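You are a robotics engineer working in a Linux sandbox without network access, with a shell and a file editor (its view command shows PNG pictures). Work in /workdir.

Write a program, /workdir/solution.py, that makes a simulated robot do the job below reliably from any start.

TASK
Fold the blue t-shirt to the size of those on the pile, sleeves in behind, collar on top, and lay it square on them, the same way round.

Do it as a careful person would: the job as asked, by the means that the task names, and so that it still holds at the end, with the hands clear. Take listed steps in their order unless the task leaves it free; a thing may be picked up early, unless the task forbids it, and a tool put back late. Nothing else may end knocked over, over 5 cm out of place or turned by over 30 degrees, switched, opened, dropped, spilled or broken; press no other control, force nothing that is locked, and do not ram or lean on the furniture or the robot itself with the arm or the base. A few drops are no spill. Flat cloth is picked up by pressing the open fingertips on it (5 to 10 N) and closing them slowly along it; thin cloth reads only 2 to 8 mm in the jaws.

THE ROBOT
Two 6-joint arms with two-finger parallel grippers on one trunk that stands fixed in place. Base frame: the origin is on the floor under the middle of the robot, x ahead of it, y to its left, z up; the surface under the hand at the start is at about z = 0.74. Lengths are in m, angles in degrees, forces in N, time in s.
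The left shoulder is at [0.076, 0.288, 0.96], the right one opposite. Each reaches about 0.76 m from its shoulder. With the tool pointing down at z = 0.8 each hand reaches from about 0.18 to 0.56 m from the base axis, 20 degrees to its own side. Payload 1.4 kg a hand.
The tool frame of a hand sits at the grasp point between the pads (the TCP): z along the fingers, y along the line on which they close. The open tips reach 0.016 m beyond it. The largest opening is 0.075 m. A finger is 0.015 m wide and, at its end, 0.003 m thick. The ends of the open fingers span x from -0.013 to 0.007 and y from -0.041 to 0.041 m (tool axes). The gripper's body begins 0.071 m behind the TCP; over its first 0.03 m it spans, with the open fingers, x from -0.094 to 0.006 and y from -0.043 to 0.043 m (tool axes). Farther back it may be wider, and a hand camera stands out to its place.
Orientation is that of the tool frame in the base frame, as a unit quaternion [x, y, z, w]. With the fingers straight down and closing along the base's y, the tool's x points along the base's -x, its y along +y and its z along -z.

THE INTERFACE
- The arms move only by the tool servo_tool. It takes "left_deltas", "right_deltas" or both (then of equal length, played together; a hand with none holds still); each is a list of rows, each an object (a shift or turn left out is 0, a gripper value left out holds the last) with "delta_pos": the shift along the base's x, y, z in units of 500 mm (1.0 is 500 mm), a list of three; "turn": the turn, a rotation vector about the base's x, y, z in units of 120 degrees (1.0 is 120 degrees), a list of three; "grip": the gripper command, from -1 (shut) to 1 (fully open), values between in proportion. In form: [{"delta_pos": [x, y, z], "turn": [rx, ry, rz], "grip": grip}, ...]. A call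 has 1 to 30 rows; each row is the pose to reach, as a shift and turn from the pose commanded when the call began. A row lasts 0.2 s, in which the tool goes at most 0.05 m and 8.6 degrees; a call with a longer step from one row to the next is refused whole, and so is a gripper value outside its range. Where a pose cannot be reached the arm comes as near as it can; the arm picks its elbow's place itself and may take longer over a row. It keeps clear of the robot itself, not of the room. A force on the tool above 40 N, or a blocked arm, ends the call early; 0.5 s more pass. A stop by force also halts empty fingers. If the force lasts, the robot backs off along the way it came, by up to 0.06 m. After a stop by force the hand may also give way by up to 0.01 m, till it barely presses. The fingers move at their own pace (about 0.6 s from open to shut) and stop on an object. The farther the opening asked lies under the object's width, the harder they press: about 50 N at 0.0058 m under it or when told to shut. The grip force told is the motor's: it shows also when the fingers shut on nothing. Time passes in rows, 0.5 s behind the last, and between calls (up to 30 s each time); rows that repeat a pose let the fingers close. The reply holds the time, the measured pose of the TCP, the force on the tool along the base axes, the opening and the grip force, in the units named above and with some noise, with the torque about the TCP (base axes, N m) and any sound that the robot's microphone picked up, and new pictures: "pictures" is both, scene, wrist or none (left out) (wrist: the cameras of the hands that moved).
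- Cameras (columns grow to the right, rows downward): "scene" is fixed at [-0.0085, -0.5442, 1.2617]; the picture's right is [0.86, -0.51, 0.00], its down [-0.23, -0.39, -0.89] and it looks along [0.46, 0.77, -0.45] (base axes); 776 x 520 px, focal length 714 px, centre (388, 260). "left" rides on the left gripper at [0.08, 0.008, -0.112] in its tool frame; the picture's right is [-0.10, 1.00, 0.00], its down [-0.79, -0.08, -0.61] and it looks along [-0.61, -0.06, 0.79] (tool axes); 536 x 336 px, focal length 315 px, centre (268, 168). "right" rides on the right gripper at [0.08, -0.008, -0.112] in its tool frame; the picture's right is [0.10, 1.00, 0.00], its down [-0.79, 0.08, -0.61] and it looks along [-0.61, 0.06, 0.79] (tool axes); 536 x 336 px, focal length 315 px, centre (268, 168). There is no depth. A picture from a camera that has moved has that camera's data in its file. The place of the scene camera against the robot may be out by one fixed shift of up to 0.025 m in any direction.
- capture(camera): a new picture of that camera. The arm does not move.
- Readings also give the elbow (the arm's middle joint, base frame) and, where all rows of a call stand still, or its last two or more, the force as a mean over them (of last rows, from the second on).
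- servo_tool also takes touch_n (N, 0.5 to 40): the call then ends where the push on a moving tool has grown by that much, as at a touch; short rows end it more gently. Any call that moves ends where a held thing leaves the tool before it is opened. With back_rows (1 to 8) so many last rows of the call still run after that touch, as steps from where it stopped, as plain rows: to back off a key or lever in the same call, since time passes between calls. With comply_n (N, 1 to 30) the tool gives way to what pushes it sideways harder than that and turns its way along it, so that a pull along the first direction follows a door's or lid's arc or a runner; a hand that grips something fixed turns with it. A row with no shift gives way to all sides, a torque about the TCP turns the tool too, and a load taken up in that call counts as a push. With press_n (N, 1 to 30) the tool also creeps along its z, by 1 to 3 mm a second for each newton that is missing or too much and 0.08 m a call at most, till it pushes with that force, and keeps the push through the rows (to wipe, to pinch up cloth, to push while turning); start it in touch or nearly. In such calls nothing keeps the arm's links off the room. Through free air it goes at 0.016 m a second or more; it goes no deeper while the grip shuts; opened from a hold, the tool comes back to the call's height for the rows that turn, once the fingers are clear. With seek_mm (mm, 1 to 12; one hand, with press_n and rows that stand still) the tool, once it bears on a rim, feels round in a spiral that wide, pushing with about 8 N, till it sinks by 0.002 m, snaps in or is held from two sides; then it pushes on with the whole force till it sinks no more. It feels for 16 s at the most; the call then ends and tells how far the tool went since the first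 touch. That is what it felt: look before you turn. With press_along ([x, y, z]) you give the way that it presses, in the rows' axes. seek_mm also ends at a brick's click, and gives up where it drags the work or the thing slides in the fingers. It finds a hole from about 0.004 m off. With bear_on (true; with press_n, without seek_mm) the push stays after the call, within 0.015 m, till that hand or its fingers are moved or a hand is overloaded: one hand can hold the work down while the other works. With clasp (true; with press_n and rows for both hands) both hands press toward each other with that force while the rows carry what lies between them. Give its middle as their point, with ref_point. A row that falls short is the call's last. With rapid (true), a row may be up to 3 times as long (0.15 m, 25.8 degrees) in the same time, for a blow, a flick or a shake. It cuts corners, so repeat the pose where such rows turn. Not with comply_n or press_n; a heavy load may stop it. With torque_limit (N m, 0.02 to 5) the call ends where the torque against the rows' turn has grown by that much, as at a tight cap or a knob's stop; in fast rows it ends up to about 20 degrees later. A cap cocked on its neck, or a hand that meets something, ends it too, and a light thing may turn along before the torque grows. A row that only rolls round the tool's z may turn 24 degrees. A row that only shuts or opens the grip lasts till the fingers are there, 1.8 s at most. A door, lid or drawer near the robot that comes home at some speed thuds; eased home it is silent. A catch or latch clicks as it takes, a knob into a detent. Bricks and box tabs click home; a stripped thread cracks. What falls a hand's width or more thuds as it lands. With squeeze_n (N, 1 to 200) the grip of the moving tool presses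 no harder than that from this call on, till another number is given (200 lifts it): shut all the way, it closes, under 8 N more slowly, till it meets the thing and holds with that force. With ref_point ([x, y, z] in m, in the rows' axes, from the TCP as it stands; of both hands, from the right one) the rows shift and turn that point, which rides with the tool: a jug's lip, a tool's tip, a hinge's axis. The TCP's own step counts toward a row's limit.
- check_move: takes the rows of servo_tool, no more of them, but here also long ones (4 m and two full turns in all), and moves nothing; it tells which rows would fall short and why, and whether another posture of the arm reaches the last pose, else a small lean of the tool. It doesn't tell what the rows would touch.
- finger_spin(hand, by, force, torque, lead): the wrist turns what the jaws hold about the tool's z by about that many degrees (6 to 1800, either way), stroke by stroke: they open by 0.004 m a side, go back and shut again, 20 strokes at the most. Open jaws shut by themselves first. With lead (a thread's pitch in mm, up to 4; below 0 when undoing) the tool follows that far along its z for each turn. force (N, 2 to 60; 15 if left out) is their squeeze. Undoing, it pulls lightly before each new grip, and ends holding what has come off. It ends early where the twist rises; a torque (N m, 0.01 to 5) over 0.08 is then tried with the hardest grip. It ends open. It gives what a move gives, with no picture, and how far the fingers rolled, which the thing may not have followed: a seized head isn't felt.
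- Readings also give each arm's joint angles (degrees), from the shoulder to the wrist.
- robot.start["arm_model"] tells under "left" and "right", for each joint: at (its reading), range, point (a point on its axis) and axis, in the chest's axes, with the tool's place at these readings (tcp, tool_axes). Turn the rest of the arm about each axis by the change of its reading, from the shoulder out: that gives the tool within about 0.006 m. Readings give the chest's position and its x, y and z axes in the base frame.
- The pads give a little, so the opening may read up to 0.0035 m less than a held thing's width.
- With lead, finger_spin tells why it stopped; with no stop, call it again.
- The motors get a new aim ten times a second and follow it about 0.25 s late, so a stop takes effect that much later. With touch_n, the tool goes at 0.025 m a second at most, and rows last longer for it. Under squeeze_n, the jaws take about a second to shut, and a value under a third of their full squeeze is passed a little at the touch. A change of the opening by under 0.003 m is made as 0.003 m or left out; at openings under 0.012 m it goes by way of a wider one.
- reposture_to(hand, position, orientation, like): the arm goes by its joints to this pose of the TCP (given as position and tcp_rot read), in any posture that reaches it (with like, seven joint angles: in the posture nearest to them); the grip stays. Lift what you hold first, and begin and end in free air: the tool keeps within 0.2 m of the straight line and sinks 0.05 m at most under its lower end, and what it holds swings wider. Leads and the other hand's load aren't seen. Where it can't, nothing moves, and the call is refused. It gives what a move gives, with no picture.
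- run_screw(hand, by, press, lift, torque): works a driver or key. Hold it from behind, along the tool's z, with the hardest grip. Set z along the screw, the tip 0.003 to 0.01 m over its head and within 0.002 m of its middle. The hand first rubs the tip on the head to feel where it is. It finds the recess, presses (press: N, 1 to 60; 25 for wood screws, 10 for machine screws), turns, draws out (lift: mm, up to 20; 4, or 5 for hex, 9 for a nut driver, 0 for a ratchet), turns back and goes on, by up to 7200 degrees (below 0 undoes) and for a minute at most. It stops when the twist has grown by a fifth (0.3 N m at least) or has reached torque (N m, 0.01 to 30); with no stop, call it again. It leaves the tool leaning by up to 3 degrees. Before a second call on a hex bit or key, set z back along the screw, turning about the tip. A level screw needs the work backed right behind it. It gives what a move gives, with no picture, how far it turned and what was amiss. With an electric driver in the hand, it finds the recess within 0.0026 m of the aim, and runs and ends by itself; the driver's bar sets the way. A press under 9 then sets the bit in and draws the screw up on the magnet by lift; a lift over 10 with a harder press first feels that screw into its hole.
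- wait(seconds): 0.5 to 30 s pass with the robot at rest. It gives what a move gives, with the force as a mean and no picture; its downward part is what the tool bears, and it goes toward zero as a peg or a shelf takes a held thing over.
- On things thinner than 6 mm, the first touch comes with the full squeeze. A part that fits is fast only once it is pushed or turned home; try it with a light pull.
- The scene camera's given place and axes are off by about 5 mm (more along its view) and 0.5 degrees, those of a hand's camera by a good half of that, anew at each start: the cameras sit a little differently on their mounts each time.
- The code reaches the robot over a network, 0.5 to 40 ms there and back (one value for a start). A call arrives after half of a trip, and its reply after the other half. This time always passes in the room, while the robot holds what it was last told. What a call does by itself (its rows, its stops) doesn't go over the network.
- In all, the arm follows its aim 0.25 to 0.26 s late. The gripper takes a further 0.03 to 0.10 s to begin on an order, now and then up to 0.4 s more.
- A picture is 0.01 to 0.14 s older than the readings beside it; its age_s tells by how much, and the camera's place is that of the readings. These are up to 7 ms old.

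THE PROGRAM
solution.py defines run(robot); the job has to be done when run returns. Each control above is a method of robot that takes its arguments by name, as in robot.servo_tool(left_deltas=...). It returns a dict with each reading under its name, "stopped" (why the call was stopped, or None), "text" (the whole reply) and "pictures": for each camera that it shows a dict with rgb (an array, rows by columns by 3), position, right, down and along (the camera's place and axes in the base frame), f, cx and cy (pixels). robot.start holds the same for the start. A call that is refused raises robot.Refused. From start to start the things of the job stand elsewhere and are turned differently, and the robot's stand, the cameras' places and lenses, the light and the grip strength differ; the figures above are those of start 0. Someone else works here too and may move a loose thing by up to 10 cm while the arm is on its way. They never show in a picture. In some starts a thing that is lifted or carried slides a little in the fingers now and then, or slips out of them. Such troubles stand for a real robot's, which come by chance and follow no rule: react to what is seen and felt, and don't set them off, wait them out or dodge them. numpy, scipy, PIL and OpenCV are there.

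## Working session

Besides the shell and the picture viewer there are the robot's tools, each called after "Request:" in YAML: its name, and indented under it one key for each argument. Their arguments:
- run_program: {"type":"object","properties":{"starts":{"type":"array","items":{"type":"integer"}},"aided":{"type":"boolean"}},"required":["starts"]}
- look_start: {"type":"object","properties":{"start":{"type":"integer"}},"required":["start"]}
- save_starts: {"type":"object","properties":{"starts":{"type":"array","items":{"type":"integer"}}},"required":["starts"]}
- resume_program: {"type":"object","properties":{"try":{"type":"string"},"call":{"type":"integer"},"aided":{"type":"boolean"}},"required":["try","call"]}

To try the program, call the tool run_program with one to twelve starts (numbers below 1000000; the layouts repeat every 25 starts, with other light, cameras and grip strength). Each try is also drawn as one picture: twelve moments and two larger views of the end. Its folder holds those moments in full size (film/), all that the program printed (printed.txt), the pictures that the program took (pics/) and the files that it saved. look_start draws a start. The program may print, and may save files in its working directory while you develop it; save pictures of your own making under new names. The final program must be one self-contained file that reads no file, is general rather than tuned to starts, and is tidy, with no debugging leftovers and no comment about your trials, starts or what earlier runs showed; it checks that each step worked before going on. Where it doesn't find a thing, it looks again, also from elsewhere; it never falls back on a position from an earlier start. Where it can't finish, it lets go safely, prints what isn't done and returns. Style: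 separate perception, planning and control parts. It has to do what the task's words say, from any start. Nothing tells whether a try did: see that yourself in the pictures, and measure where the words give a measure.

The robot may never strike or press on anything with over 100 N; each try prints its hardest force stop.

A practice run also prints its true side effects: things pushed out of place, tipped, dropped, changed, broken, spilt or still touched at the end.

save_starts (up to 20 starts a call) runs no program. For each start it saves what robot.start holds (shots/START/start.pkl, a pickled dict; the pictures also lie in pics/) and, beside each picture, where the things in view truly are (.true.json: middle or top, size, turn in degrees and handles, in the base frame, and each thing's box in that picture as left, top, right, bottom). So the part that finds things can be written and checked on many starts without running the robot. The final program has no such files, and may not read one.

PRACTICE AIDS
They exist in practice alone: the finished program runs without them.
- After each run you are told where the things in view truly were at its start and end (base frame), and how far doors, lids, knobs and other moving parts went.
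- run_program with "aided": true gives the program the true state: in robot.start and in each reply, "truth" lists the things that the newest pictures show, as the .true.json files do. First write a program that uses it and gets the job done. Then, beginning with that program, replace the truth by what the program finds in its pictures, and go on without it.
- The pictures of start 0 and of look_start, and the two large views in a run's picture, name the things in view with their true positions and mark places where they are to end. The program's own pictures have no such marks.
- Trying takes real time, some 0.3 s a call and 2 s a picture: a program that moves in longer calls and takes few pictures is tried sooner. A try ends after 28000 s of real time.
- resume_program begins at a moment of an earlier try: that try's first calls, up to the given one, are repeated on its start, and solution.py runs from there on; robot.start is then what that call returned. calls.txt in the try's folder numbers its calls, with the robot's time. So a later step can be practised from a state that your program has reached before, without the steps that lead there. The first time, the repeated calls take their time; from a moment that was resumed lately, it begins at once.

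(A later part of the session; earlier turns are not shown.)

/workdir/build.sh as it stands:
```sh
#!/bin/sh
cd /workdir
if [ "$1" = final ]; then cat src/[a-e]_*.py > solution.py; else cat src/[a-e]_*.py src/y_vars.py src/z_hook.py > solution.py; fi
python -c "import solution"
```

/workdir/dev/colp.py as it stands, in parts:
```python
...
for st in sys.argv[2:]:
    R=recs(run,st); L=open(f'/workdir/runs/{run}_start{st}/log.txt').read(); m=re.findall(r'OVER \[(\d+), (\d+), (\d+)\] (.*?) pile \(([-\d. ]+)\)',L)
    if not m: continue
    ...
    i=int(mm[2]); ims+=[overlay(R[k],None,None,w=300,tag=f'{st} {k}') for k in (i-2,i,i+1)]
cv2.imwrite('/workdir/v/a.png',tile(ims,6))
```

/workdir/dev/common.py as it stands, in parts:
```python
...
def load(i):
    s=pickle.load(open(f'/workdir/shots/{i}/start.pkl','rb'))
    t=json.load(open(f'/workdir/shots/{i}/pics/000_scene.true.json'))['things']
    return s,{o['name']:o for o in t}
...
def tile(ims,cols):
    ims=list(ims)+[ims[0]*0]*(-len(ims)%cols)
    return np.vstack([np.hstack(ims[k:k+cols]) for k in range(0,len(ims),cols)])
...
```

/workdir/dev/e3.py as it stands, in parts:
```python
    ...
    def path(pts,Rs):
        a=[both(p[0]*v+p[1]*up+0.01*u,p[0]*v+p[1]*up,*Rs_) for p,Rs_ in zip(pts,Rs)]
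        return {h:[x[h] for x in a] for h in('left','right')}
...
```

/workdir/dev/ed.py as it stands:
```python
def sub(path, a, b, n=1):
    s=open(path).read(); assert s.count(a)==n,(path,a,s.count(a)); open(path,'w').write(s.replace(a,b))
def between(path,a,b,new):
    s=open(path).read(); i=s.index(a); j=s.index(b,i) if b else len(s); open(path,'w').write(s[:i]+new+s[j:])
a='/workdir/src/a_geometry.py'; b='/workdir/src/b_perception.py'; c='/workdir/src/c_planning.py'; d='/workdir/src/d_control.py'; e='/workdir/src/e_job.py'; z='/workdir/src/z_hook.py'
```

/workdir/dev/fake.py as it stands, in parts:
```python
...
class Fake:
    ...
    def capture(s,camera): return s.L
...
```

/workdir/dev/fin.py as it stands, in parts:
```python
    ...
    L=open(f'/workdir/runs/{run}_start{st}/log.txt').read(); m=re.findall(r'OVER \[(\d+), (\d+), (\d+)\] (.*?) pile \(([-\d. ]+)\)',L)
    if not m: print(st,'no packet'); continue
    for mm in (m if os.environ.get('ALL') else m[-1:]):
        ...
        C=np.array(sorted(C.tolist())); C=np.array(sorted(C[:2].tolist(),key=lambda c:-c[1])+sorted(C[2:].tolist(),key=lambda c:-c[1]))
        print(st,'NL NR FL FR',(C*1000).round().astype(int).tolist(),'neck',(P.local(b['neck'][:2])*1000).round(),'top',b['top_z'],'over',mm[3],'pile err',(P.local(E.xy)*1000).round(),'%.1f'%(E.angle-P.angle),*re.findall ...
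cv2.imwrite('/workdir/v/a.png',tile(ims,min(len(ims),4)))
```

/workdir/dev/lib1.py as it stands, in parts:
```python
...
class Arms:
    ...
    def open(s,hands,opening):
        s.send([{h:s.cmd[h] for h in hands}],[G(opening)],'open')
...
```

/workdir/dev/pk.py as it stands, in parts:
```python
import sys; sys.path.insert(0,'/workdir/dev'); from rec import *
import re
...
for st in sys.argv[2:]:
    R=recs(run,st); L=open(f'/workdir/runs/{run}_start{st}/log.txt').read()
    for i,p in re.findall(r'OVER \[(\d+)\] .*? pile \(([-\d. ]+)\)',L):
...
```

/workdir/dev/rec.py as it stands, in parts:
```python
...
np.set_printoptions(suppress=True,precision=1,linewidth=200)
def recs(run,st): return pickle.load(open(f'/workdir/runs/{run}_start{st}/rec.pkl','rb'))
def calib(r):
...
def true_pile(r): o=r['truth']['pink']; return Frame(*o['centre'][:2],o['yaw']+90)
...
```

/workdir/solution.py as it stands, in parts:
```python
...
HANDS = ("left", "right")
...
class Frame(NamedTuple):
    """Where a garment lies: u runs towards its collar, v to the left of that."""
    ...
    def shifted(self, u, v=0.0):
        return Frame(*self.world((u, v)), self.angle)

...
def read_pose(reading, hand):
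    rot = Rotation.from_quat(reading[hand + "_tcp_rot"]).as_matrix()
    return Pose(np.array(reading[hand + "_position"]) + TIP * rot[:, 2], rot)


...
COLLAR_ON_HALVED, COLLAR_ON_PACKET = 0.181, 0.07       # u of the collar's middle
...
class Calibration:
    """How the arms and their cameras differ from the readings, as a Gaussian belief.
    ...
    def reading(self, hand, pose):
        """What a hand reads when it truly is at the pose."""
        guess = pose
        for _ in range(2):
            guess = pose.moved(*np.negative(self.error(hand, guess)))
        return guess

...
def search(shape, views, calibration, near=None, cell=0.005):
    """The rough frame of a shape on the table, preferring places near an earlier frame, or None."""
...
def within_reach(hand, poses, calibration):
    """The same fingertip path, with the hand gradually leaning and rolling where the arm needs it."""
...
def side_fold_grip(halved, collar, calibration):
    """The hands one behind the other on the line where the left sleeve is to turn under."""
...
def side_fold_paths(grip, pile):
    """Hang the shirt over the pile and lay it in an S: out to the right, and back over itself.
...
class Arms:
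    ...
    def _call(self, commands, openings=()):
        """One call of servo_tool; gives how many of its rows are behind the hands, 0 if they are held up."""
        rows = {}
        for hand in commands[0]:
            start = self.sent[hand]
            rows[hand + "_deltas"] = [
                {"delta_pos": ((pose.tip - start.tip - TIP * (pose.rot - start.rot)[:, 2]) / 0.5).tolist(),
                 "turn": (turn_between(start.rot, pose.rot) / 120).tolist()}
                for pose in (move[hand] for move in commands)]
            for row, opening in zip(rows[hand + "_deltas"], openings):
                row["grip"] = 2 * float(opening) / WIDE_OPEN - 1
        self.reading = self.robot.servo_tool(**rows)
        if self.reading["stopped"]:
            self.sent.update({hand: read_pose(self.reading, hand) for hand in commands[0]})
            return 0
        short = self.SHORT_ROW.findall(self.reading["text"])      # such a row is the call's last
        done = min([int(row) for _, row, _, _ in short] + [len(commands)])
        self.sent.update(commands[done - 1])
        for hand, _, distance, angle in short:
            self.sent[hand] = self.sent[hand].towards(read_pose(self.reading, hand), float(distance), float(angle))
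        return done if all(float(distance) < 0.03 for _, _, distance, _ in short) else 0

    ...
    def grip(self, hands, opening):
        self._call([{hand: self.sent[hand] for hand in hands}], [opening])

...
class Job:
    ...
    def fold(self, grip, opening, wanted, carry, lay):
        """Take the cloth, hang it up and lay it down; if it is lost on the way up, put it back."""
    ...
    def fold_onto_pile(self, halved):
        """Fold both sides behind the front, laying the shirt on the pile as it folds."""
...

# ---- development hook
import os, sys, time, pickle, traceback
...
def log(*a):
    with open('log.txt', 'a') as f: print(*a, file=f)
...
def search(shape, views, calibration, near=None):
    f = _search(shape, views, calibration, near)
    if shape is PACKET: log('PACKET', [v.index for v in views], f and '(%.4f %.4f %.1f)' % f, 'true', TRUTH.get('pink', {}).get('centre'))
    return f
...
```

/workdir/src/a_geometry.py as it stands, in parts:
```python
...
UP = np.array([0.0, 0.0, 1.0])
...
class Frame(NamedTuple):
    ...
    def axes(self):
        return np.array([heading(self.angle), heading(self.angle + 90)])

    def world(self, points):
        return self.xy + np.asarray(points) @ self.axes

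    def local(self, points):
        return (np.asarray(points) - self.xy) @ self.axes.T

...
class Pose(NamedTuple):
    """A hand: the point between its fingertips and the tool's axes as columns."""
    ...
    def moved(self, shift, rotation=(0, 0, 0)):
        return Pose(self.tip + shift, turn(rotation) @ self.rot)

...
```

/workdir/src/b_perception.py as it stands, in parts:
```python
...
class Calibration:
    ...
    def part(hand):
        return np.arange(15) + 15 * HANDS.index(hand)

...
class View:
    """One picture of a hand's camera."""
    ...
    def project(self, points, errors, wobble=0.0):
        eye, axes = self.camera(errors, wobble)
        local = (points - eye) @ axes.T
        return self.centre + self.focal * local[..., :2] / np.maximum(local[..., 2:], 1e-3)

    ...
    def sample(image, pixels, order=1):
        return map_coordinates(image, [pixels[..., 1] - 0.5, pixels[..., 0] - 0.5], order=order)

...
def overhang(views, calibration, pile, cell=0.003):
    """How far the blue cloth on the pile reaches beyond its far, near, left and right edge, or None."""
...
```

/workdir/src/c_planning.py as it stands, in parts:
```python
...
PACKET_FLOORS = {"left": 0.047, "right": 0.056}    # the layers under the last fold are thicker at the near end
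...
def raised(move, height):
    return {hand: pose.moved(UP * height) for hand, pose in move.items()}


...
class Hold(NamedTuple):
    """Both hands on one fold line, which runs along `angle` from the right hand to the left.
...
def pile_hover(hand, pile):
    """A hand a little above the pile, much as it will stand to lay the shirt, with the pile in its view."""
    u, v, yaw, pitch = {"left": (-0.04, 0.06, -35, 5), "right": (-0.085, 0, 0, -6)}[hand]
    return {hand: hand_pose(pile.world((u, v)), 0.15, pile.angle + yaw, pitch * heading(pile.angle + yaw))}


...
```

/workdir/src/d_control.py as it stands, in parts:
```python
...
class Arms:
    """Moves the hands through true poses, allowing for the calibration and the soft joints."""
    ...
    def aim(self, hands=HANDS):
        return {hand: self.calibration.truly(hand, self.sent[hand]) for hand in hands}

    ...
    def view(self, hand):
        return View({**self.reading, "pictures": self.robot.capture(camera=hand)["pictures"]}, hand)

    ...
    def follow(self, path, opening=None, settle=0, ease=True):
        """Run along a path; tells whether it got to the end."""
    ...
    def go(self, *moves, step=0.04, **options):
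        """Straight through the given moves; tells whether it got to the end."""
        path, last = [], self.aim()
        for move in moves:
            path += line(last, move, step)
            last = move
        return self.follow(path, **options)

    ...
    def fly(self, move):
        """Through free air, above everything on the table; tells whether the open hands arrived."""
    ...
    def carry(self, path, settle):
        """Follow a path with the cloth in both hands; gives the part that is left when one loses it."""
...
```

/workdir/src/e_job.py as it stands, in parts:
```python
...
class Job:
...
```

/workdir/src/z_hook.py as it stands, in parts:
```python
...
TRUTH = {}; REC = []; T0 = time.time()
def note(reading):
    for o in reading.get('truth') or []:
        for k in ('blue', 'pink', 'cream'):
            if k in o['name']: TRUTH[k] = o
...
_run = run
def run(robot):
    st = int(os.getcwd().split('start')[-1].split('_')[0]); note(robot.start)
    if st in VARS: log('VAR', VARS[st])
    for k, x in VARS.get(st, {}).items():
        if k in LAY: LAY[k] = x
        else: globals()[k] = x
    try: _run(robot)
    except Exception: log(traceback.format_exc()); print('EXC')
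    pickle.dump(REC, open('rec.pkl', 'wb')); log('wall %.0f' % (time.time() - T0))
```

```bash
cd /workdir && cp -r src dev/src_034 && cat > dev/state.py <<'E'
"""state.py RUN starts: rebuild the program's state where the shirt hangs over the pile -> dev/states/RUN_start.pkl"""
import sys,os,re; sys.path.insert(0,'/workdir/dev'); from common import *
run=sys.argv[1]; os.makedirs('/workdir/dev/states',exist_ok=True)
for st in sys.argv[2:]:
    D=f'/workdir/runs/{run}_start{st}'; src=open(D+'/solution.py').read(); G={}; exec(src[:src.index('# ---- development hook')],G); globals().update({k:v for k,v in G.items() if not k.startswith('__')})
    G['LAY'].update({k:v for k,v in G['VARS'].get(int(st),{}).items() if k in G['LAY']})
    L=open(D+'/log.txt').read(); R=pickle.load(open(D+'/rec.pkl','rb'))
    i=int(re.findall(r'LOC the half-folded t-shirt \[(\d+)\]',L)[-1]); seen=Frame(*map(float,re.findall(r'LOC the half-folded t-shirt \[\d+\] ok \(([-\d. ]+)\)',L)[-1].split()))
    col=re.search(r'COL \[%d\] \[([-\d. ]+)\]'%(i+1),L).group(1); neck=seen.shifted(COLLAR_ON_HALVED).shifted(*np.array(col.split(),float)/1000)
    pile=Frame(*map(float,re.search(r'OVER .*? pile \(([-\d. ]+)\)',L).group(1).split()))
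    c=Calibration(); c.mean,c.covariance=R[i]['mean'],R[i]['cov']; grip=side_fold_grip(seen,neck,c); carry=side_fold_paths(grip,pile)[0]
    sent={h:c.reading(h,within_reach(h,[m[h] for m in carry],c)[-1]) for h in HANDS}
    ns=[int(n) for n in re.findall(r'#(\d+) t=\d+ fold_onto_pile.fold.carry',L)]
    calls=[l.split() for l in open(D+'/calls.txt') if l[0].isdigit()]; servo=[int(l[0]) for l in calls if l[-1]=='servo_tool']
    pickle.dump(dict(mean=c.mean,cov=c.covariance,sent={h:tuple(p) for h,p in sent.items()},pile=tuple(pile),grip=tuple(grip),home=tuple(R[0]['truth']['pink']['centre'][:2]) if 'pink' in R[0]['truth'] else None),open(f'/workdir/dev/states/{run}_{st}.pkl','wb'))
    print(st,'carry calls',[servo[n-1] for n in ns],'span %.3f'%grip.span,np.round(sent['left'].tip,3),'scene',np.round(json.load(open(sorted(__import__('glob').glob(f'/workdir/shots/{int(st)%25}/pics/*scene.json'))[0]))['position'],2))
E
python dev/state.py 034 213 214 215 204 203 207 200 209 201 222 216 220; grep "fold_onto_pile.fold.carry" runs/034_start207/log.txt | cut -c1-200
```

```text
213 carry calls [51, 52] span 0.155 [ 0.37  -0.082  1.122] scene [0.87 0.22 1.28]
#35 t=112 fold_onto_pile.fold.carry | l [378. -86. 371.] e[-4. -1. -1.] 1.0d Fz -1.9 gap 0.0063 37N | r [ 241. -128. 403.] e[5. 6. 1.] 1.2d Fz 1.5 gap 0.0076 13N
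#36 t=118 fold_onto_pile.fold.carry | l [ 379. -100. 68.] e[-2. -2. -0.] 0.8d Fz 0.5 gap 0.0063 38N | r [ 240. -143. 70.] e[4. 3. 2.] 1.0d Fz 0.6 gap 0.0076 12NTraceback (most recent call last):
  File "/workdir/dev/state.py", line 5, in <module>
    D=f'/workdir/runs/{run}_start{st}'; src=open(D+'/solution.py').read(); G={}; exec(src[:src.index('# ---- development hook')],G); globals().update({k:v for k,v in G.items() if not k.startswith('__')})
                                            ~~~~^^^^^^^^^^^^^^^^^^
FileNotFoundError: [Errno 2] No such file or directory: '/workdir/runs/<function run at 0x7f00910a6d40>_start214/solution.py'
```

```bash
cd /workdir && sed -i 's/\brun=sys.argv\[1\]/RUN=sys.argv[1]/; s/{run}/{RUN}/g' dev/state.py && python dev/state.py 034 213 214 215 204 203 207 200 209 201 222 216 220 && cat > /tmp/e3.py <<'E'
exec(open('/workdir/dev/ed.py').read())
sub(z,"    try: _run(robot)\n","""    try:
        if robot.start['time_s'] > 1: exec(open('/workdir/dev/exp.py').read(), globals()); experiment(robot)
        else: _run(robot)
""")
E
python /tmp/e3.py && cat > dev/exp.py <<'E'
import json
def experiment(robot):
    global job, arms, grip, pile
    Q = json.load(open('/workdir/dev/queue.json')); state, code = Q[0]; json.dump(Q[1:], open('/workdir/dev/queue.json', 'w'))
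    log('VAR', state, code)
    S = pickle.load(open(f'/workdir/dev/states/{state}.pkl', 'rb'))
    job = Job.__new__(Job); job.calibration = c = Calibration(); c.mean, c.covariance = S['mean'], S['cov']
    job.arms = arms = Arms(robot, c); arms.sent = {h: Pose(*p) for h, p in S['sent'].items()}
    job.pile = pile = Frame(*S['pile']); grip = Hold(*S['grip']); job.laid = True; job.home = Frame(*S['home'], 1) if S['home'] else None
    exec(code, globals())
def shape(tag):
    b = TRUTH['blue']; P = Frame(*TRUTH['pink']['centre'][:2], TRUTH['pink']['yaw'] + 90) if 'pink' in TRUTH else pile
    C = np.array(sorted(P.local(np.array(b['corners'])[:, :2]).tolist())); C = np.array(sorted(C[:2].tolist(), key=lambda c: -c[1]) + sorted(C[2:].tolist(), key=lambda c: -c[1]))
    log('SHAPE', tag, (C * 1000).round().astype(int).tolist(), 'neck', (P.local(b['neck'][:2]) * 1000).round(), 'top', b['top_z'], 'mid', b['centre'][2])
def snap(tag, cams=('right', 'left')):
    for cam in cams:
        L = arms.robot.capture(camera=cam); note(L); im = L['pictures'][cam]['rgb'][..., ::-1]
        cv2.imwrite(f'snap_{len([f for f in os.listdir(".") if f.startswith("snap")]):02d}_{tag}_{cam}.jpg', im if cam == 'scene' else im[::-1, ::-1])
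    shape(tag)
def lay(cuts=(), cams=('right', 'left')):
    path = side_fold_paths(grip, pile)[1]; last = 0
    for k in cuts:
        arms.follow(path[last:k]); last = k; snap(f'row{k}', cams)
    arms.carry(path[last:], settle=1)
def release(): arms.release(pile.axes[1], PACKET_FLOORS, 0.06)
def final():
    arms.fly({'left': raised(arms.aim(), 0)['left'].moved([0, 0.2, 0.05])}); arms.fly(pile_hover('right', pile)); v = [arms.view('right')]; arms.grip(['right'], 0.004); v += [arms.view('right')] * 2
    overhang(v, job.calibration, pile); shape('final')
E
cat > dev/q.py <<'E'
import json
def queue(*jobs): json.dump(jobs,open('/workdir/dev/queue.json','w'))
E
./build.sh && python -c "
exec(open('dev/q.py').read())
c='snap(\"top\",C3);lay((6,10,14,17,20),C3);snap(\"end\",C3);arms.grip(HANDS,0.02);snap(\"open\",C3);release();snap(\"rel\",C3);final()'
c='C3=(\"scene\",\"right\",\"left\");'+c
queue(('034_207',c),('034_220',c))"
```

```text
213 carry calls [51, 52] span 0.155 [ 0.37  -0.082  1.122] scene [0.87 0.22 1.28]
214 carry calls [73, 74] span 0.151 [ 0.364 -0.084  1.129] scene [ 0.87 -0.28  1.72]
215 carry calls [51, 52] span 0.147 [ 0.369 -0.109  1.119] scene [ 0.75 -0.44  1.27]
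204 carry calls [50, 51] span 0.159 [ 0.4   -0.074  1.107] scene [0.6  0.34 1.34]
203 carry calls [52, 53] span 0.155 [ 0.401 -0.053  1.096] scene [0.24 0.48 1.39]
207 carry calls [50, 51] span 0.150 [ 0.376 -0.088  1.119] scene [0.78 0.03 1.35]
200 carry calls [50, 51] span 0.153 [ 0.391 -0.061  1.112] scene [-0.01 -0.54  1.26]
209 carry calls [53, 54] span 0.158 [ 0.365 -0.083  1.128] scene [0.8  0.29 1.28]
201 carry calls [50, 51] span 0.156 [ 0.398 -0.066  1.103] scene [ 0.52 -0.42  1.36]
222 carry calls [51, 52] span 0.151 [ 0.371 -0.073  1.122] scene [ 0.34 -0.56  1.25]
216 carry calls [50, 51] span 0.158 [ 0.392 -0.07   1.116] scene [ 0.67 -0.12  1.41]
220 carry calls [50, 51] span 0.148 [ 0.391 -0.062  1.111] scene [-0.15 -0.36  1.3 ]
```

Request:
resume_program:
  try: "034_start207"
  call: 50
  aided: true

```text
start 207: the program ran to its end; ended at 138 s after 42 calls; force stops 0; side effects: tee pile was pushed out of place; picture: runs/035_start207/film.png
truly, at the start (base frame, m): blue t-shirt middle [0.431, -0.103, 0.742], its own corners (two of the hem, then the upper outer ends) [[0.182, 0.036, 0.742], [0.22, -0.295, 0.742], [0.574, -0.341, 0.743], [0.516, 0.16, 0.743]], the middle of its top edge [0.633, -0.08, 0.742], 100% lying open; folded pink t-shirt middle [0.377, -0.485, 0.771], turned -89.0 degrees; folded cream t-shirt middle [0.387, -0.481, 0.75], turned -91.0 degrees; green salal leaf middle [0.247, 0.37, 0.753], turned -90.0 degrees; red oak leaf middle [0.332, 0.37, 0.753], turned -90.0 degrees; leaf rest middle [0.375, 0.37, 0.746], turned -90.0 degrees; yellow beech leaf middle [0.417, 0.37, 0.753], turned -90.0 degrees; press lid middle [0.502, 0.37, 0.758], turned -90.0 degrees
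truly, at the end (base frame, m): blue t-shirt middle [0.321, -0.162, 0.794], its own corners (two of the hem, then the upper outer ends) [[0.412, -0.124, 0.783], [0.395, -0.132, 0.783], [0.33, -0.12, 0.782], [0.347, -0.217, 0.793]], the middle of its top edge [0.428, -0.119, 0.788], 27% lying open; folded pink t-shirt middle [0.334, -0.156, 0.771], turned -73.0 degrees; folded cream t-shirt middle [0.344, -0.151, 0.75], turned -73.0 degrees; red oak leaf middle [0.332, 0.37, 0.753], turned -90.0 degrees; yellow beech leaf middle [0.417, 0.37, 0.753], turned -90.0 degrees; leaf rest middle [0.375, 0.37, 0.746], turned -90.0 degrees; green salal leaf middle [0.247, 0.37, 0.753], turned -90.0 degrees; press lid middle [0.502, 0.37, 0.758], turned -90.0 degrees
```

Request:
resume_program:
  try: "034_start220"
  call: 50
  aided: true

```text
start 220: the program ran to its end; ended at 128 s after 42 calls; force stops 0; side effects: tee pile was pushed out of place; picture: runs/036_start220/film.png
truly, at the start (base frame, m): blue t-shirt middle [0.415, -0.062, 0.742], its own corners (two of the hem, then the upper outer ends) [[0.182, 0.102, 0.742], [0.185, -0.231, 0.742], [0.532, -0.313, 0.743], [0.527, 0.192, 0.743]], the middle of its top edge [0.618, -0.06, 0.742], 100% lying open; folded pink t-shirt middle [0.327, -0.485, 0.771], turned -89.0 degrees; folded cream t-shirt middle [0.337, -0.481, 0.75], turned -91.0 degrees; red oak leaf middle [0.282, 0.37, 0.753], turned -90.0 degrees; green salal leaf middle [0.197, 0.37, 0.753], turned -90.0 degrees; leaf rest middle [0.325, 0.37, 0.746], turned -90.0 degrees; yellow beech leaf middle [0.367, 0.37, 0.753], turned -90.0 degrees; press lid middle [0.452, 0.37, 0.758], turned -90.0 degrees
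truly, at the end (base frame, m): blue t-shirt middle [0.329, -0.139, 0.793], its own corners (two of the hem, then the upper outer ends) [[0.415, -0.113, 0.784], [0.418, -0.124, 0.783], [0.347, -0.102, 0.783], [0.35, -0.187, 0.793]], the middle of its top edge [0.437, -0.11, 0.784], 28% lying open; folded pink t-shirt middle [0.347, -0.142, 0.771], turned -73.0 degrees; folded cream t-shirt middle [0.355, -0.137, 0.75], turned -73.0 degrees; press lid middle [0.452, 0.37, 0.758], turned -90.0 degrees; leaf rest middle [0.325, 0.37, 0.746], turned -90.0 degrees; red oak leaf middle [0.282, 0.37, 0.753], turned -90.0 degrees; green salal leaf middle [0.197, 0.37, 0.753], turned -90.0 degrees
```

```bash
cd /workdir && cat > dev/snaps.py <<'E'
import sys,glob; sys.path.insert(0,'/workdir/dev'); from common import *
cams=sys.argv[1].split(','); w=int(sys.argv[2]); ims=[]; n=0
for r in sys.argv[3:]:
    d=glob.glob(f'/workdir/runs/{r}_*')[0]
    for cam in cams:
        fs=sorted(glob.glob(d+f'/snap_*_{cam}.jpg')); n=len(fs)
        for f in fs:
            im=cv2.resize(cv2.imread(f),(w,w*2//3),interpolation=cv2.INTER_AREA); cv2.putText(im,r+' '+f.split('_')[-2],(3,14),0,.5,(0,255,255),1); ims.append(im)
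cv2.imwrite('/workdir/v/a.png',tile(ims,int(os.environ.get('COLS',n))))
E
grep -h SHAPE runs/035*/log.txt runs/036*/log.txt; COLS=5 python dev/snaps.py right,scene 380 035
```

```text
SHAPE top [[-109, 88], [-93, 12], [72, 87], [117, 46]] neck [99. 50.] top 1.16 mid 1.029
SHAPE row6 [[-113, 31], [-90, -45], [70, 39], [116, -4]] neck [101.   1.] top 1.083 mid 0.953
SHAPE row10 [[-110, -24], [-112, -68], [62, 19], [118, -53]] neck [103. -48.] top 1.027 mid 0.899
SHAPE row14 [[-79, -2], [-106, -130], [62, 9], [119, -106]] neck [ 105. -102.] top 0.97 mid 0.855
SHAPE row17 [[-79, -2], [-103, -137], [62, 5], [119, -117]] neck [104. -98.] top 0.934 mid 0.832
SHAPE row20 [[-114, -15], [-107, -127], [62, 7], [120, -111]] neck [104. -75.] top 0.902 mid 0.82
SHAPE end [[-112, 44], [-111, -96], [90, 41], [97, -96]] neck [100. -17.] top 0.834 mid 0.796
SHAPE open [[-111, 48], [-111, -98], [89, 45], [98, -96]] neck [101. -19.] top 0.833 mid 0.796
SHAPE rel [[-111, 86], [-109, -83], [97, 89], [95, -80]] neck [101.   8.] top 0.832 mid 0.794
SHAPE final [[-111, 86], [-109, -83], [97, 89], [95, -80]] neck [101.   8.] top 0.832 mid 0.794
SHAPE top [[-111, 87], [-82, -3], [110, 66], [117, 58]] neck [101.  61.] top 1.156 mid 1.029
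SHAPE row6 [[-110, 37], [-91, -49], [113, 14], [119, 6]] neck [103.   8.] top 1.08 mid 0.955
SHAPE row10 [[-107, -15], [-106, -75], [76, 7], [120, -48]] neck [105. -44.] top 1.023 mid 0.902
SHAPE row14 [[-83, -13], [-103, -129], [78, -3], [120, -103]] neck [106. -96.] top 0.968 mid 0.858
SHAPE row17 [[-84, -14], [-100, -137], [78, -6], [121, -111]] neck [104. -94.] top 0.93 mid 0.833
SHAPE row20 [[-111, -1], [-100, -133], [77, -5], [122, -101]] neck [105. -71.] top 0.904 mid 0.822
SHAPE end [[-108, 47], [-106, -106], [116, 27], [97, -101]] neck [104. -13.] top 0.835 mid 0.796
SHAPE open [[-107, 48], [-107, -107], [115, 25], [97, -103]] neck [103. -16.] top 0.834 mid 0.796
SHAPE rel [[-101, 109], [-115, -75], [102, 84], [83, -84]] neck [95.  4.] top 0.825 mid 0.793
SHAPE final [[-101, 109], [-115, -75], [102, 84], [83, -84]] neck [95.  4.] top 0.825 mid 0.793Traceback (most recent call last):
  File "/workdir/dev/snaps.py", line 9, in <module>
    cv2.imwrite('/workdir/v/a.png',tile(ims,int(os.environ.get('COLS',n))))
                                                ^^
NameError: name 'os' is not defined. Did you mean: 'fs'? Or did you forget to import 'os'?
```

View /workdir/v/a.png

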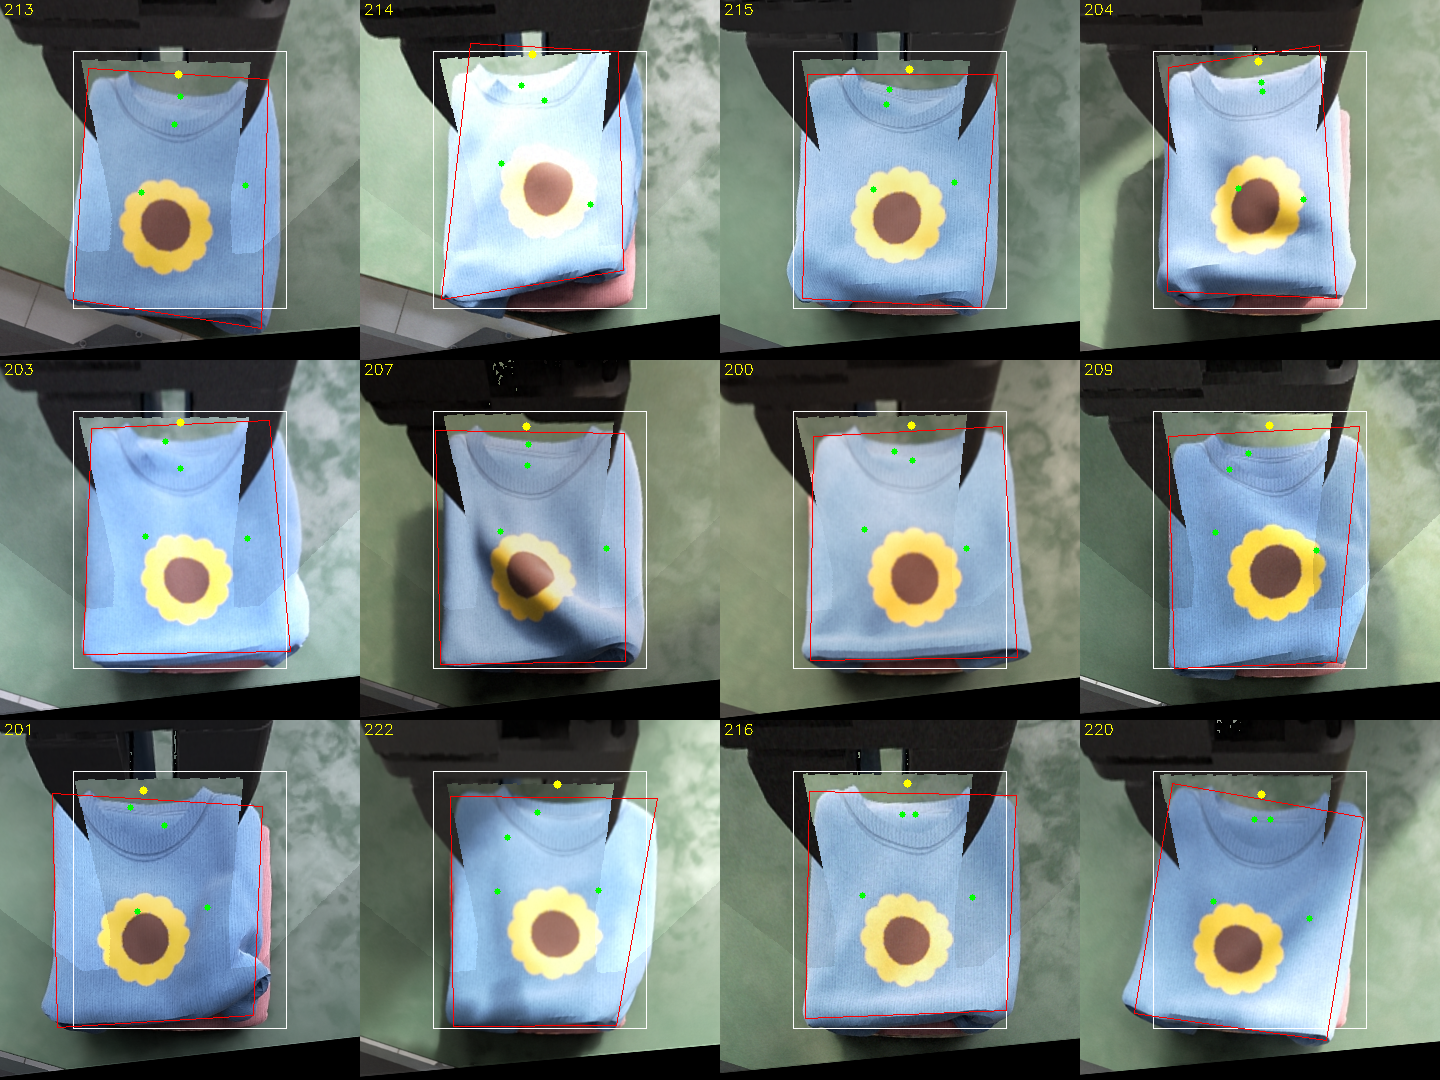

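```bash
cd /workdir && sed -i '1s/import sys,glob/import sys,glob,os/' dev/snaps.py && COLS=5 python dev/snaps.py right,scene 360 035
```

```text
(no output)
```

View /workdir/v/a.png

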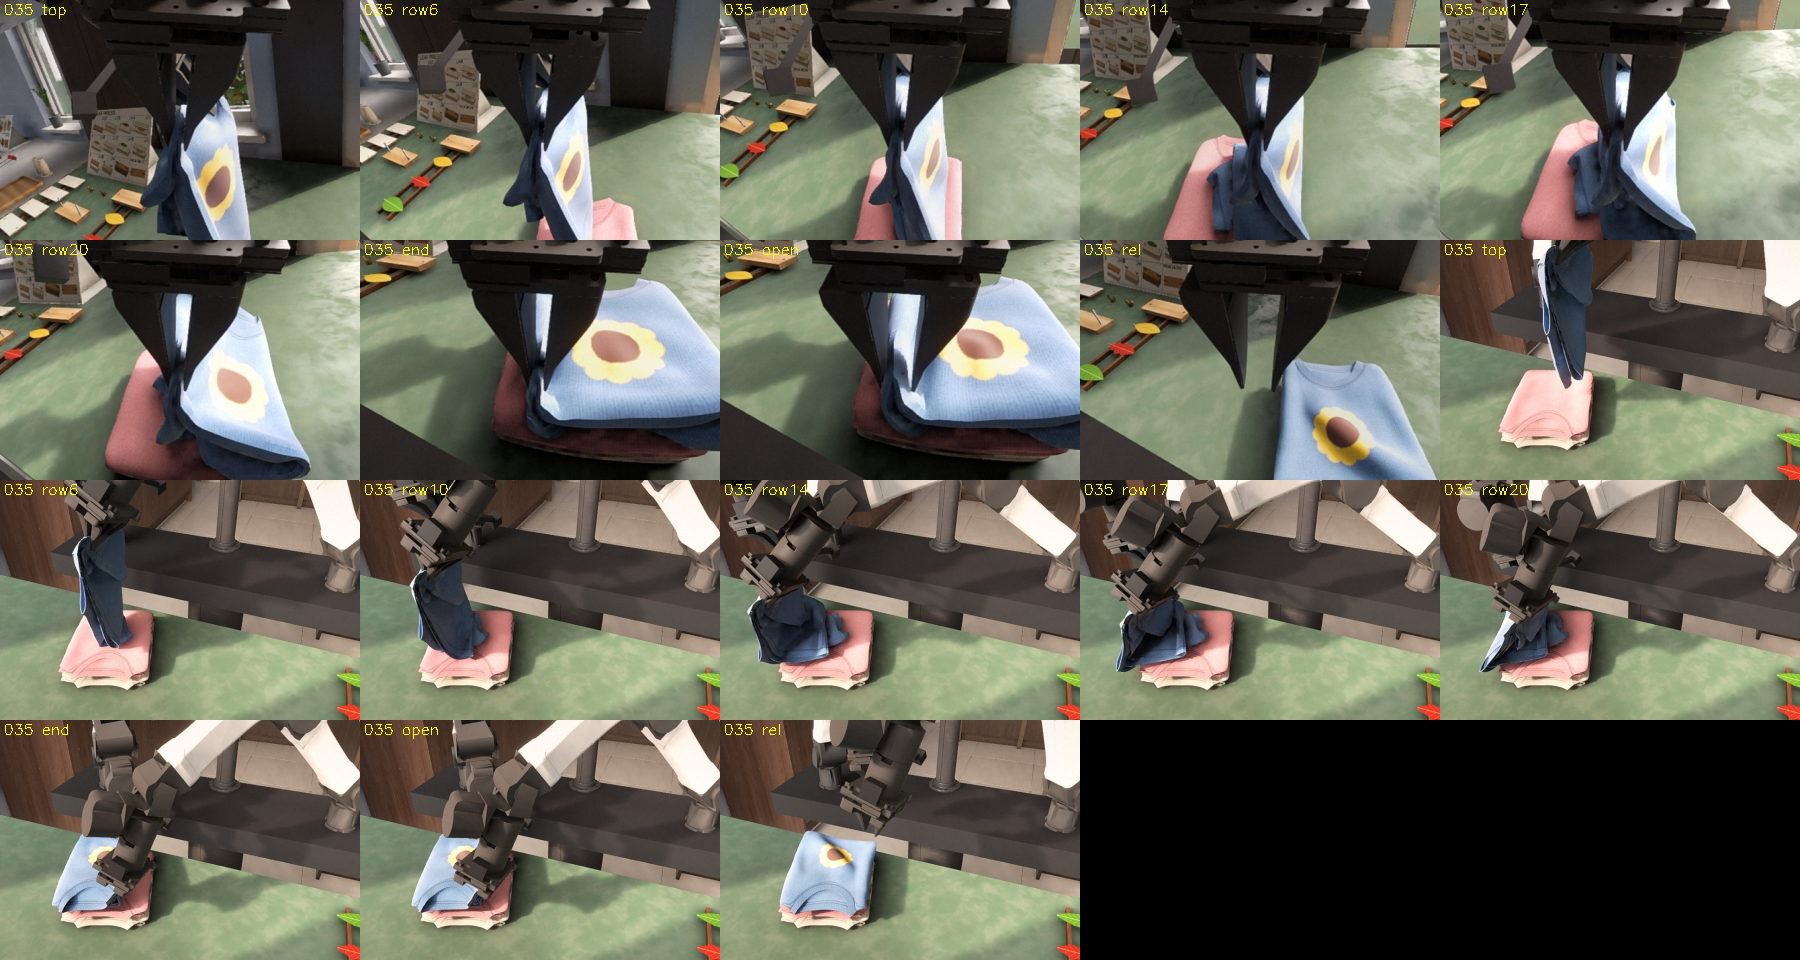

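```bash
cd /workdir && cat >> dev/exp.py <<'E'
def at_end():
    path = side_fold_paths(grip, pile)[1]
    arms.sent = {h: job.calibration.reading(h, within_reach(h, [m[h] for m in path], job.calibration)[-1]) for h in HANDS}
def track(pts, opening=None, step=0.012, start=None, **k):
    """pts: (left, up, roll) from the start; values may be (left hand, right hand) pairs"""
    start = start or arms.aim(); V = np.append(pile.axes[1], 0); U = np.append(pile.axes[0], 0)
    g = lambda x, i: x[i] if isinstance(x, tuple) else x
    moves = [{h: start[h].moved(g(p[0], i) * V + g(p[1], i) * UP, -g(p[2] if len(p) > 2 else 0, i) * U) for i, h in enumerate(HANDS)} for p in pts]
    return arms.go(*moves, step=step, opening=opening, **k)
def away(): arms.go(raised(arms.aim(), 0.05), step=0.02); arms.go(raised(arms.aim(), 0.1))
E
python -c "
exec(open('dev/q.py').read())
V=['arms.grip(HANDS,0.04);away()',
   'arms.grip(HANDS,0.02);track([(0.003,0.018),(0.025,0.018),(0.04,(-0.005,0.005))]);away()',
   'track([(0.008,0.002,(30,40))]);snap(\"roll\",[\"right\"]);arms.grip(HANDS,0.02);track([(0.03,0.025)]);away()']
queue(*[(s,'at_end();'+v+';final()') for s in ('034_207','034_220') for v in V])"
```

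```text
(no output)
```

Request:
resume_program:
  try: "034_start207"
  call: 51
  aided: true

```text
start 207: the program ran to its end; ended at 127 s after 8 calls; force stops 0; side effects: tee pile was pushed out of place; picture: runs/037_start207/film.png
truly, at the start (base frame, m): blue t-shirt middle [0.431, -0.103, 0.742], its own corners (two of the hem, then the upper outer ends) [[0.182, 0.036, 0.742], [0.22, -0.295, 0.742], [0.574, -0.341, 0.743], [0.516, 0.16, 0.743]], the middle of its top edge [0.633, -0.08, 0.742], 100% lying open; folded pink t-shirt middle [0.377, -0.485, 0.771], turned -89.0 degrees; folded cream t-shirt middle [0.387, -0.481, 0.75], turned -91.0 degrees; green salal leaf middle [0.247, 0.37, 0.753], turned -90.0 degrees; red oak leaf middle [0.332, 0.37, 0.753], turned -90.0 degrees; leaf rest middle [0.375, 0.37, 0.746], turned -90.0 degrees; yellow beech leaf middle [0.417, 0.37, 0.753], turned -90.0 degrees; press lid middle [0.502, 0.37, 0.758], turned -90.0 degrees
truly, at the end (base frame, m): blue t-shirt middle [0.324, -0.17, 0.795], its own corners (two of the hem, then the upper outer ends) [[0.415, -0.126, 0.783], [0.394, -0.128, 0.783], [0.331, -0.12, 0.782], [0.345, -0.216, 0.794]], the middle of its top edge [0.436, -0.141, 0.786], 26% lying open; folded pink t-shirt middle [0.334, -0.156, 0.771], turned -73.0 degrees; folded cream t-shirt middle [0.344, -0.151, 0.75], turned -73.0 degrees; red oak leaf middle [0.332, 0.37, 0.753], turned -90.0 degrees; yellow beech leaf middle [0.417, 0.37, 0.753], turned -90.0 degrees; leaf rest middle [0.375, 0.37, 0.746], turned -90.0 degrees; press lid middle [0.502, 0.37, 0.758], turned -90.0 degrees; green salal leaf middle [0.247, 0.37, 0.753], turned -90.0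 degrees
```

Request:
resume_program:
  try: "034_start207"
  call: 51
  aided: true

```text
start 207: the program ran to its end; ended at 134 s after 9 calls; force stops 0; side effects: tee pile was pushed out of place; picture: runs/038_start207/film.png
truly, at the start (base frame, m): blue t-shirt middle [0.431, -0.103, 0.742], its own corners (two of the hem, then the upper outer ends) [[0.182, 0.036, 0.742], [0.22, -0.295, 0.742], [0.574, -0.341, 0.743], [0.516, 0.16, 0.743]], the middle of its top edge [0.633, -0.08, 0.742], 100% lying open; folded pink t-shirt middle [0.377, -0.485, 0.771], turned -89.0 degrees; folded cream t-shirt middle [0.387, -0.481, 0.75], turned -91.0 degrees; green salal leaf middle [0.247, 0.37, 0.753], turned -90.0 degrees; red oak leaf middle [0.332, 0.37, 0.753], turned -90.0 degrees; leaf rest middle [0.375, 0.37, 0.746], turned -90.0 degrees; yellow beech leaf middle [0.417, 0.37, 0.753], turned -90.0 degrees; press lid middle [0.502, 0.37, 0.758], turned -90.0 degrees
truly, at the end (base frame, m): blue t-shirt middle [0.324, -0.17, 0.795], its own corners (two of the hem, then the upper outer ends) [[0.414, -0.126, 0.783], [0.394, -0.128, 0.783], [0.331, -0.12, 0.782], [0.345, -0.217, 0.794]], the middle of its top edge [0.435, -0.141, 0.786], 26% lying open; folded pink t-shirt middle [0.334, -0.156, 0.771], turned -73.0 degrees; folded cream t-shirt middle [0.344, -0.151, 0.75], turned -73.0 degrees; red oak leaf middle [0.332, 0.37, 0.753], turned -90.0 degrees; yellow beech leaf middle [0.417, 0.37, 0.753], turned -90.0 degrees; leaf rest middle [0.375, 0.37, 0.746], turned -90.0 degrees; green salal leaf middle [0.247, 0.37, 0.753], turned -90.0 degrees; press lid middle [0.502, 0.37, 0.758], turned -90.0 degrees
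```

Request:
resume_program:
  try: "034_start207"
  call: 51
  aided: true

```text
start 207: the program ran to its end; ended at 136 s after 11 calls; force stops 0; side effects: tee pile was pushed out of place; picture: runs/039_start207/film.png
truly, at the start (base frame, m): blue t-shirt middle [0.431, -0.103, 0.742], its own corners (two of the hem, then the upper outer ends) [[0.182, 0.036, 0.742], [0.22, -0.295, 0.742], [0.574, -0.341, 0.743], [0.516, 0.16, 0.743]], the middle of its top edge [0.633, -0.08, 0.742], 100% lying open; folded pink t-shirt middle [0.377, -0.485, 0.771], turned -89.0 degrees; folded cream t-shirt middle [0.387, -0.481, 0.75], turned -91.0 degrees; green salal leaf middle [0.247, 0.37, 0.753], turned -90.0 degrees; red oak leaf middle [0.332, 0.37, 0.753], turned -90.0 degrees; leaf rest middle [0.375, 0.37, 0.746], turned -90.0 degrees; yellow beech leaf middle [0.417, 0.37, 0.753], turned -90.0 degrees; press lid middle [0.502, 0.37, 0.758], turned -90.0 degrees
truly, at the end (base frame, m): blue t-shirt middle [0.323, -0.166, 0.795], its own corners (two of the hem, then the upper outer ends) [[0.414, -0.122, 0.783], [0.394, -0.126, 0.783], [0.331, -0.12, 0.782], [0.345, -0.213, 0.796]], the middle of its top edge [0.434, -0.133, 0.787], 27% lying open; folded pink t-shirt middle [0.334, -0.156, 0.771], turned -73.0 degrees; folded cream t-shirt middle [0.344, -0.151, 0.75], turned -73.0 degrees; red oak leaf middle [0.332, 0.37, 0.753], turned -90.0 degrees; yellow beech leaf middle [0.417, 0.37, 0.753], turned -90.0 degrees; leaf rest middle [0.375, 0.37, 0.746], turned -90.0 degrees; green salal leaf middle [0.247, 0.37, 0.753], turned -90.0 degrees; press lid middle [0.502, 0.37, 0.758], turned -90.0 degrees
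```

```bash
cd /workdir && cat > dev/fx.py <<'E'
"""fx.py RUN RUN ...: top-down views of the packets of resumed tries"""
import sys,glob,re; sys.path.insert(0,'/workdir/dev'); from rec import *
ims=[]; N=int(os.environ.get('N',300)); size=0.3; res=size/N
for r_ in sys.argv[1:]:
  for d in sorted(glob.glob(f'/workdir/runs/{r_}*'),key=os.path.getmtime):
    R=pickle.load(open(d+'/rec.pkl','rb')); L=open(d+'/log.txt').read(); m=re.findall(r'OVER \[(\d+), (\d+), (\d+)\] (.*?) pile \(([-\d. ]+)\)',L); tag=d.split('/')[-1].replace('start','')
    if 'Traceback' in L: print(tag,L[L.index('Traceback'):][-600:])
    for l in re.findall(r'SHAPE (?!final)(.*)',L): print('   ',l)
    if not m: print(tag,'no packet'); continue
    for mm in m:
        im=np.zeros((N,N,3),np.uint8); P=true_pile(R[int(mm[0])]); E=Frame(*map(float,mm[4].split()))
        for i in (int(mm[1]),int(mm[0])):
            r=R[i]; v=View(r['reading'],r['hand'])
            U,V=np.meshgrid(np.linspace(size/2,-size/2,N),np.linspace(size/2,-size/2,N),indexing='ij')
            W=P.world(np.dstack([U,V])); px=v.project(np.dstack([W,np.clip(0.805-0.1*U,0.797,0.815)]),r['mean'][Calibration.part(r['hand'])]).astype('f4')-.5
            a=cv2.remap(np.ascontiguousarray(r['reading']['pictures'][r['hand']]['rgb']),px[...,0],px[...,1],cv2.INTER_LINEAR)[...,::-1]; k=(v.sample(v.clear,px,0)>0)|(im.sum(2)==0); im[k]=a[k]
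        q=lambda uv:(int((size/2-uv[1])/res),int((size/2-uv[0])/res))
        cv2.rectangle(im,q((.1145,.0945)),q((-.1145,-.0945)),(255,255,255),1)
        b=r['truth']['blue']; C=P.local(np.array(b['corners'])[:,:2])
        cv2.polylines(im,[np.array([q(c) for c in C])],True,(0,0,255),1); cv2.circle(im,q(P.local(b['neck'][:2])),3,(0,255,255),-1)
        cv2.putText(im,tag,(3,14),0,.5,(0,255,255),1); ims.append(im)
        C=np.array(sorted(C.tolist())); C=np.array(sorted(C[:2].tolist(),key=lambda c:-c[1])+sorted(C[2:].tolist(),key=lambda c:-c[1]))
        print(tag,' '.join('%d,%d'%tuple(c) for c in (C*1000).round()),'neck %d,%d'%tuple((P.local(b['neck'][:2])*1000).round()),'top',round(b['top_z']*1000-782),'over',re.sub(r'\.5|\s+(?=\s)','',mm[3]),'err %d,%d'%tuple((P.local(E.xy)*1000).round()),'%.0f'%(E.angle-P.angle),'' if not os.environ.get('V') else re.findall(r'VAR (.*)',L))
cv2.imwrite('/workdir/v/a.png',tile(ims,min(len(ims),int(os.environ.get('COLS',6)))))
E
python dev/fx.py 037 038 039; grep -h ">>" runs/039*/log.txt | cut -c1-200; python -c "
import cv2,numpy as np,glob
ims=[cv2.imread(sorted(glob.glob(f'/workdir/runs/{r}_*/film/*.png'))[-1]) for r in ('037','038','039')]; print(ims[0].shape)
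a=cv2.imread('/workdir/v/a.png'); h,w=ims[0].shape[:2]
b=np.hstack([cv2.resize(i[int(h*.45):int(h*.95),int(w*.0):int(w*.45)],(300,222)) for i in ims]); cv2.imwrite('/workdir/v/a.png',np.vstack([a,b]))"
```

```text
037_207 -108,64 -110,-91 93,69 103,-86 neck 102,-15 top 41 over [ -6 -0 -19 4] err -3,-4 0 
038_207 -111,68 -110,-91 92,69 103,-86 neck 101,-15 top 41 over [ -6 -0 -13 4] err -3,-4 0 
    roll [[-110, 55], [-109, -88], [91, 68], [99, -86]] neck [104.  -7.] top 0.831 mid 0.797
039_207 -110,69 -110,-89 93,77 99,-87 neck 102,-7 top 42 over [-12 -0 -10 -1] err -3,-4 0 
  >> right hand out of reach, approached as far as the arm can: row 6 (row 6: the arm would meet the other arm; short by 0.003 m and 6.0 degrees)
(400, 640, 3)
```

View /workdir/v/a.png

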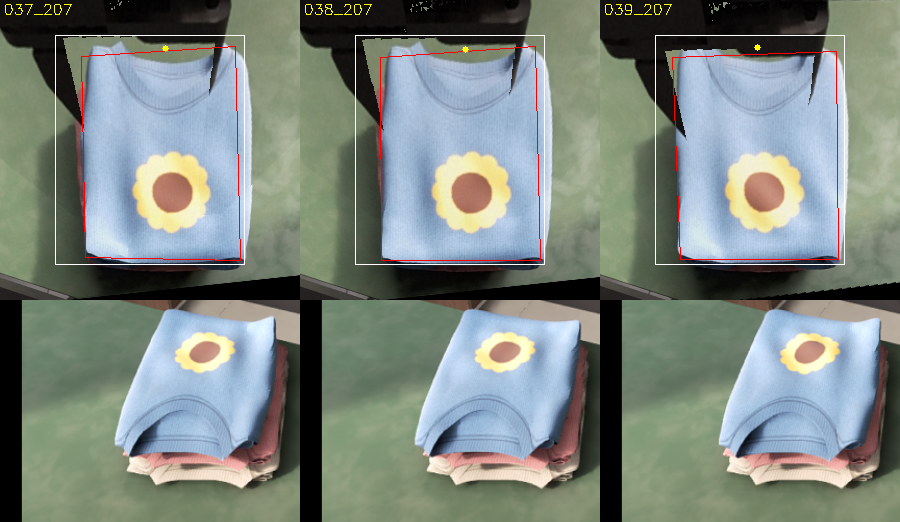

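```bash
cd /workdir && python -c "
exec(open('dev/q.py').read())
V1='arms.grip(HANDS,0.04);away()'
V4='S=arms.aim();arms.grip(HANDS,0.03);track([(0.005,0.04)]);track([(0.016,0.035)],opening=0.009,start=S,settle=2);snap(\"up\",[\"right\"]);track([(0.016,(-0.025,-0.02))],start=S,settle=2,step=0.008);snap(\"pat\",[\"right\"]);away()'
queue(('034_207','at_end();'+V4+';final()'),('034_220','at_end();'+V1+';final()'),('034_220','at_end();'+V4+';final()'))"
```

```text
(no output)
```

Request:
resume_program:
  try: "034_start207"
  call: 51
  aided: true

```text
start 207: the program ran to its end; ended at 133 s after 13 calls; force stops 0; side effects: tee pile was pushed out of place; picture: runs/040_start207/film.png
truly, at the start (base frame, m): blue t-shirt middle [0.431, -0.103, 0.742], its own corners (two of the hem, then the upper outer ends) [[0.182, 0.036, 0.742], [0.22, -0.295, 0.742], [0.574, -0.341, 0.743], [0.516, 0.16, 0.743]], the middle of its top edge [0.633, -0.08, 0.742], 100% lying open; folded pink t-shirt middle [0.377, -0.485, 0.771], turned -89.0 degrees; folded cream t-shirt middle [0.387, -0.481, 0.75], turned -91.0 degrees; green salal leaf middle [0.247, 0.37, 0.753], turned -90.0 degrees; red oak leaf middle [0.332, 0.37, 0.753], turned -90.0 degrees; leaf rest middle [0.375, 0.37, 0.746], turned -90.0 degrees; yellow beech leaf middle [0.417, 0.37, 0.753], turned -90.0 degrees; press lid middle [0.502, 0.37, 0.758], turned -90.0 degrees
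truly, at the end (base frame, m): blue t-shirt middle [0.324, -0.17, 0.794], its own corners (two of the hem, then the upper outer ends) [[0.415, -0.126, 0.783], [0.394, -0.128, 0.783], [0.331, -0.12, 0.782], [0.345, -0.216, 0.794]], the middle of its top edge [0.435, -0.141, 0.785], 26% lying open; folded pink t-shirt middle [0.334, -0.157, 0.771], turned -73.0 degrees; folded cream t-shirt middle [0.344, -0.151, 0.75], turned -73.0 degrees; red oak leaf middle [0.332, 0.37, 0.753], turned -90.0 degrees; yellow beech leaf middle [0.417, 0.37, 0.753], turned -90.0 degrees; leaf rest middle [0.375, 0.37, 0.746], turned -90.0 degrees; press lid middle [0.502, 0.37, 0.758], turned -90.0 degrees; green salal leaf middle [0.247, 0.37, 0.753], turned -90.0 degrees
```

Request:
resume_program:
  try: "034_start220"
  call: 51
  aided: true

```text
start 220: the program ran to its end; ended at 122 s after 8 calls; force stops 0; side effects: tee pile was pushed out of place; picture: runs/041_start220/film.png
truly, at the start (base frame, m): blue t-shirt middle [0.415, -0.062, 0.742], its own corners (two of the hem, then the upper outer ends) [[0.182, 0.102, 0.742], [0.185, -0.231, 0.742], [0.532, -0.313, 0.743], [0.527, 0.192, 0.743]], the middle of its top edge [0.618, -0.06, 0.742], 100% lying open; folded pink t-shirt middle [0.327, -0.485, 0.771], turned -89.0 degrees; folded cream t-shirt middle [0.337, -0.481, 0.75], turned -91.0 degrees; red oak leaf middle [0.282, 0.37, 0.753], turned -90.0 degrees; green salal leaf middle [0.197, 0.37, 0.753], turned -90.0 degrees; leaf rest middle [0.325, 0.37, 0.746], turned -90.0 degrees; yellow beech leaf middle [0.367, 0.37, 0.753], turned -90.0 degrees; press lid middle [0.452, 0.37, 0.758], turned -90.0 degrees
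truly, at the end (base frame, m): blue t-shirt middle [0.34, -0.159, 0.794], its own corners (two of the hem, then the upper outer ends) [[0.425, -0.115, 0.783], [0.426, -0.13, 0.783], [0.337, -0.103, 0.782], [0.362, -0.201, 0.791]], the middle of its top edge [0.451, -0.125, 0.788], 27% lying open; folded pink t-shirt middle [0.347, -0.142, 0.771], turned -73.0 degrees; folded cream t-shirt middle [0.355, -0.137, 0.75], turned -73.0 degrees; press lid middle [0.452, 0.37, 0.758], turned -90.0 degrees; leaf rest middle [0.325, 0.37, 0.746], turned -90.0 degrees; red oak leaf middle [0.282, 0.37, 0.753], turned -90.0 degrees; green salal leaf middle [0.197, 0.37, 0.753], turned -90.0 degrees
```

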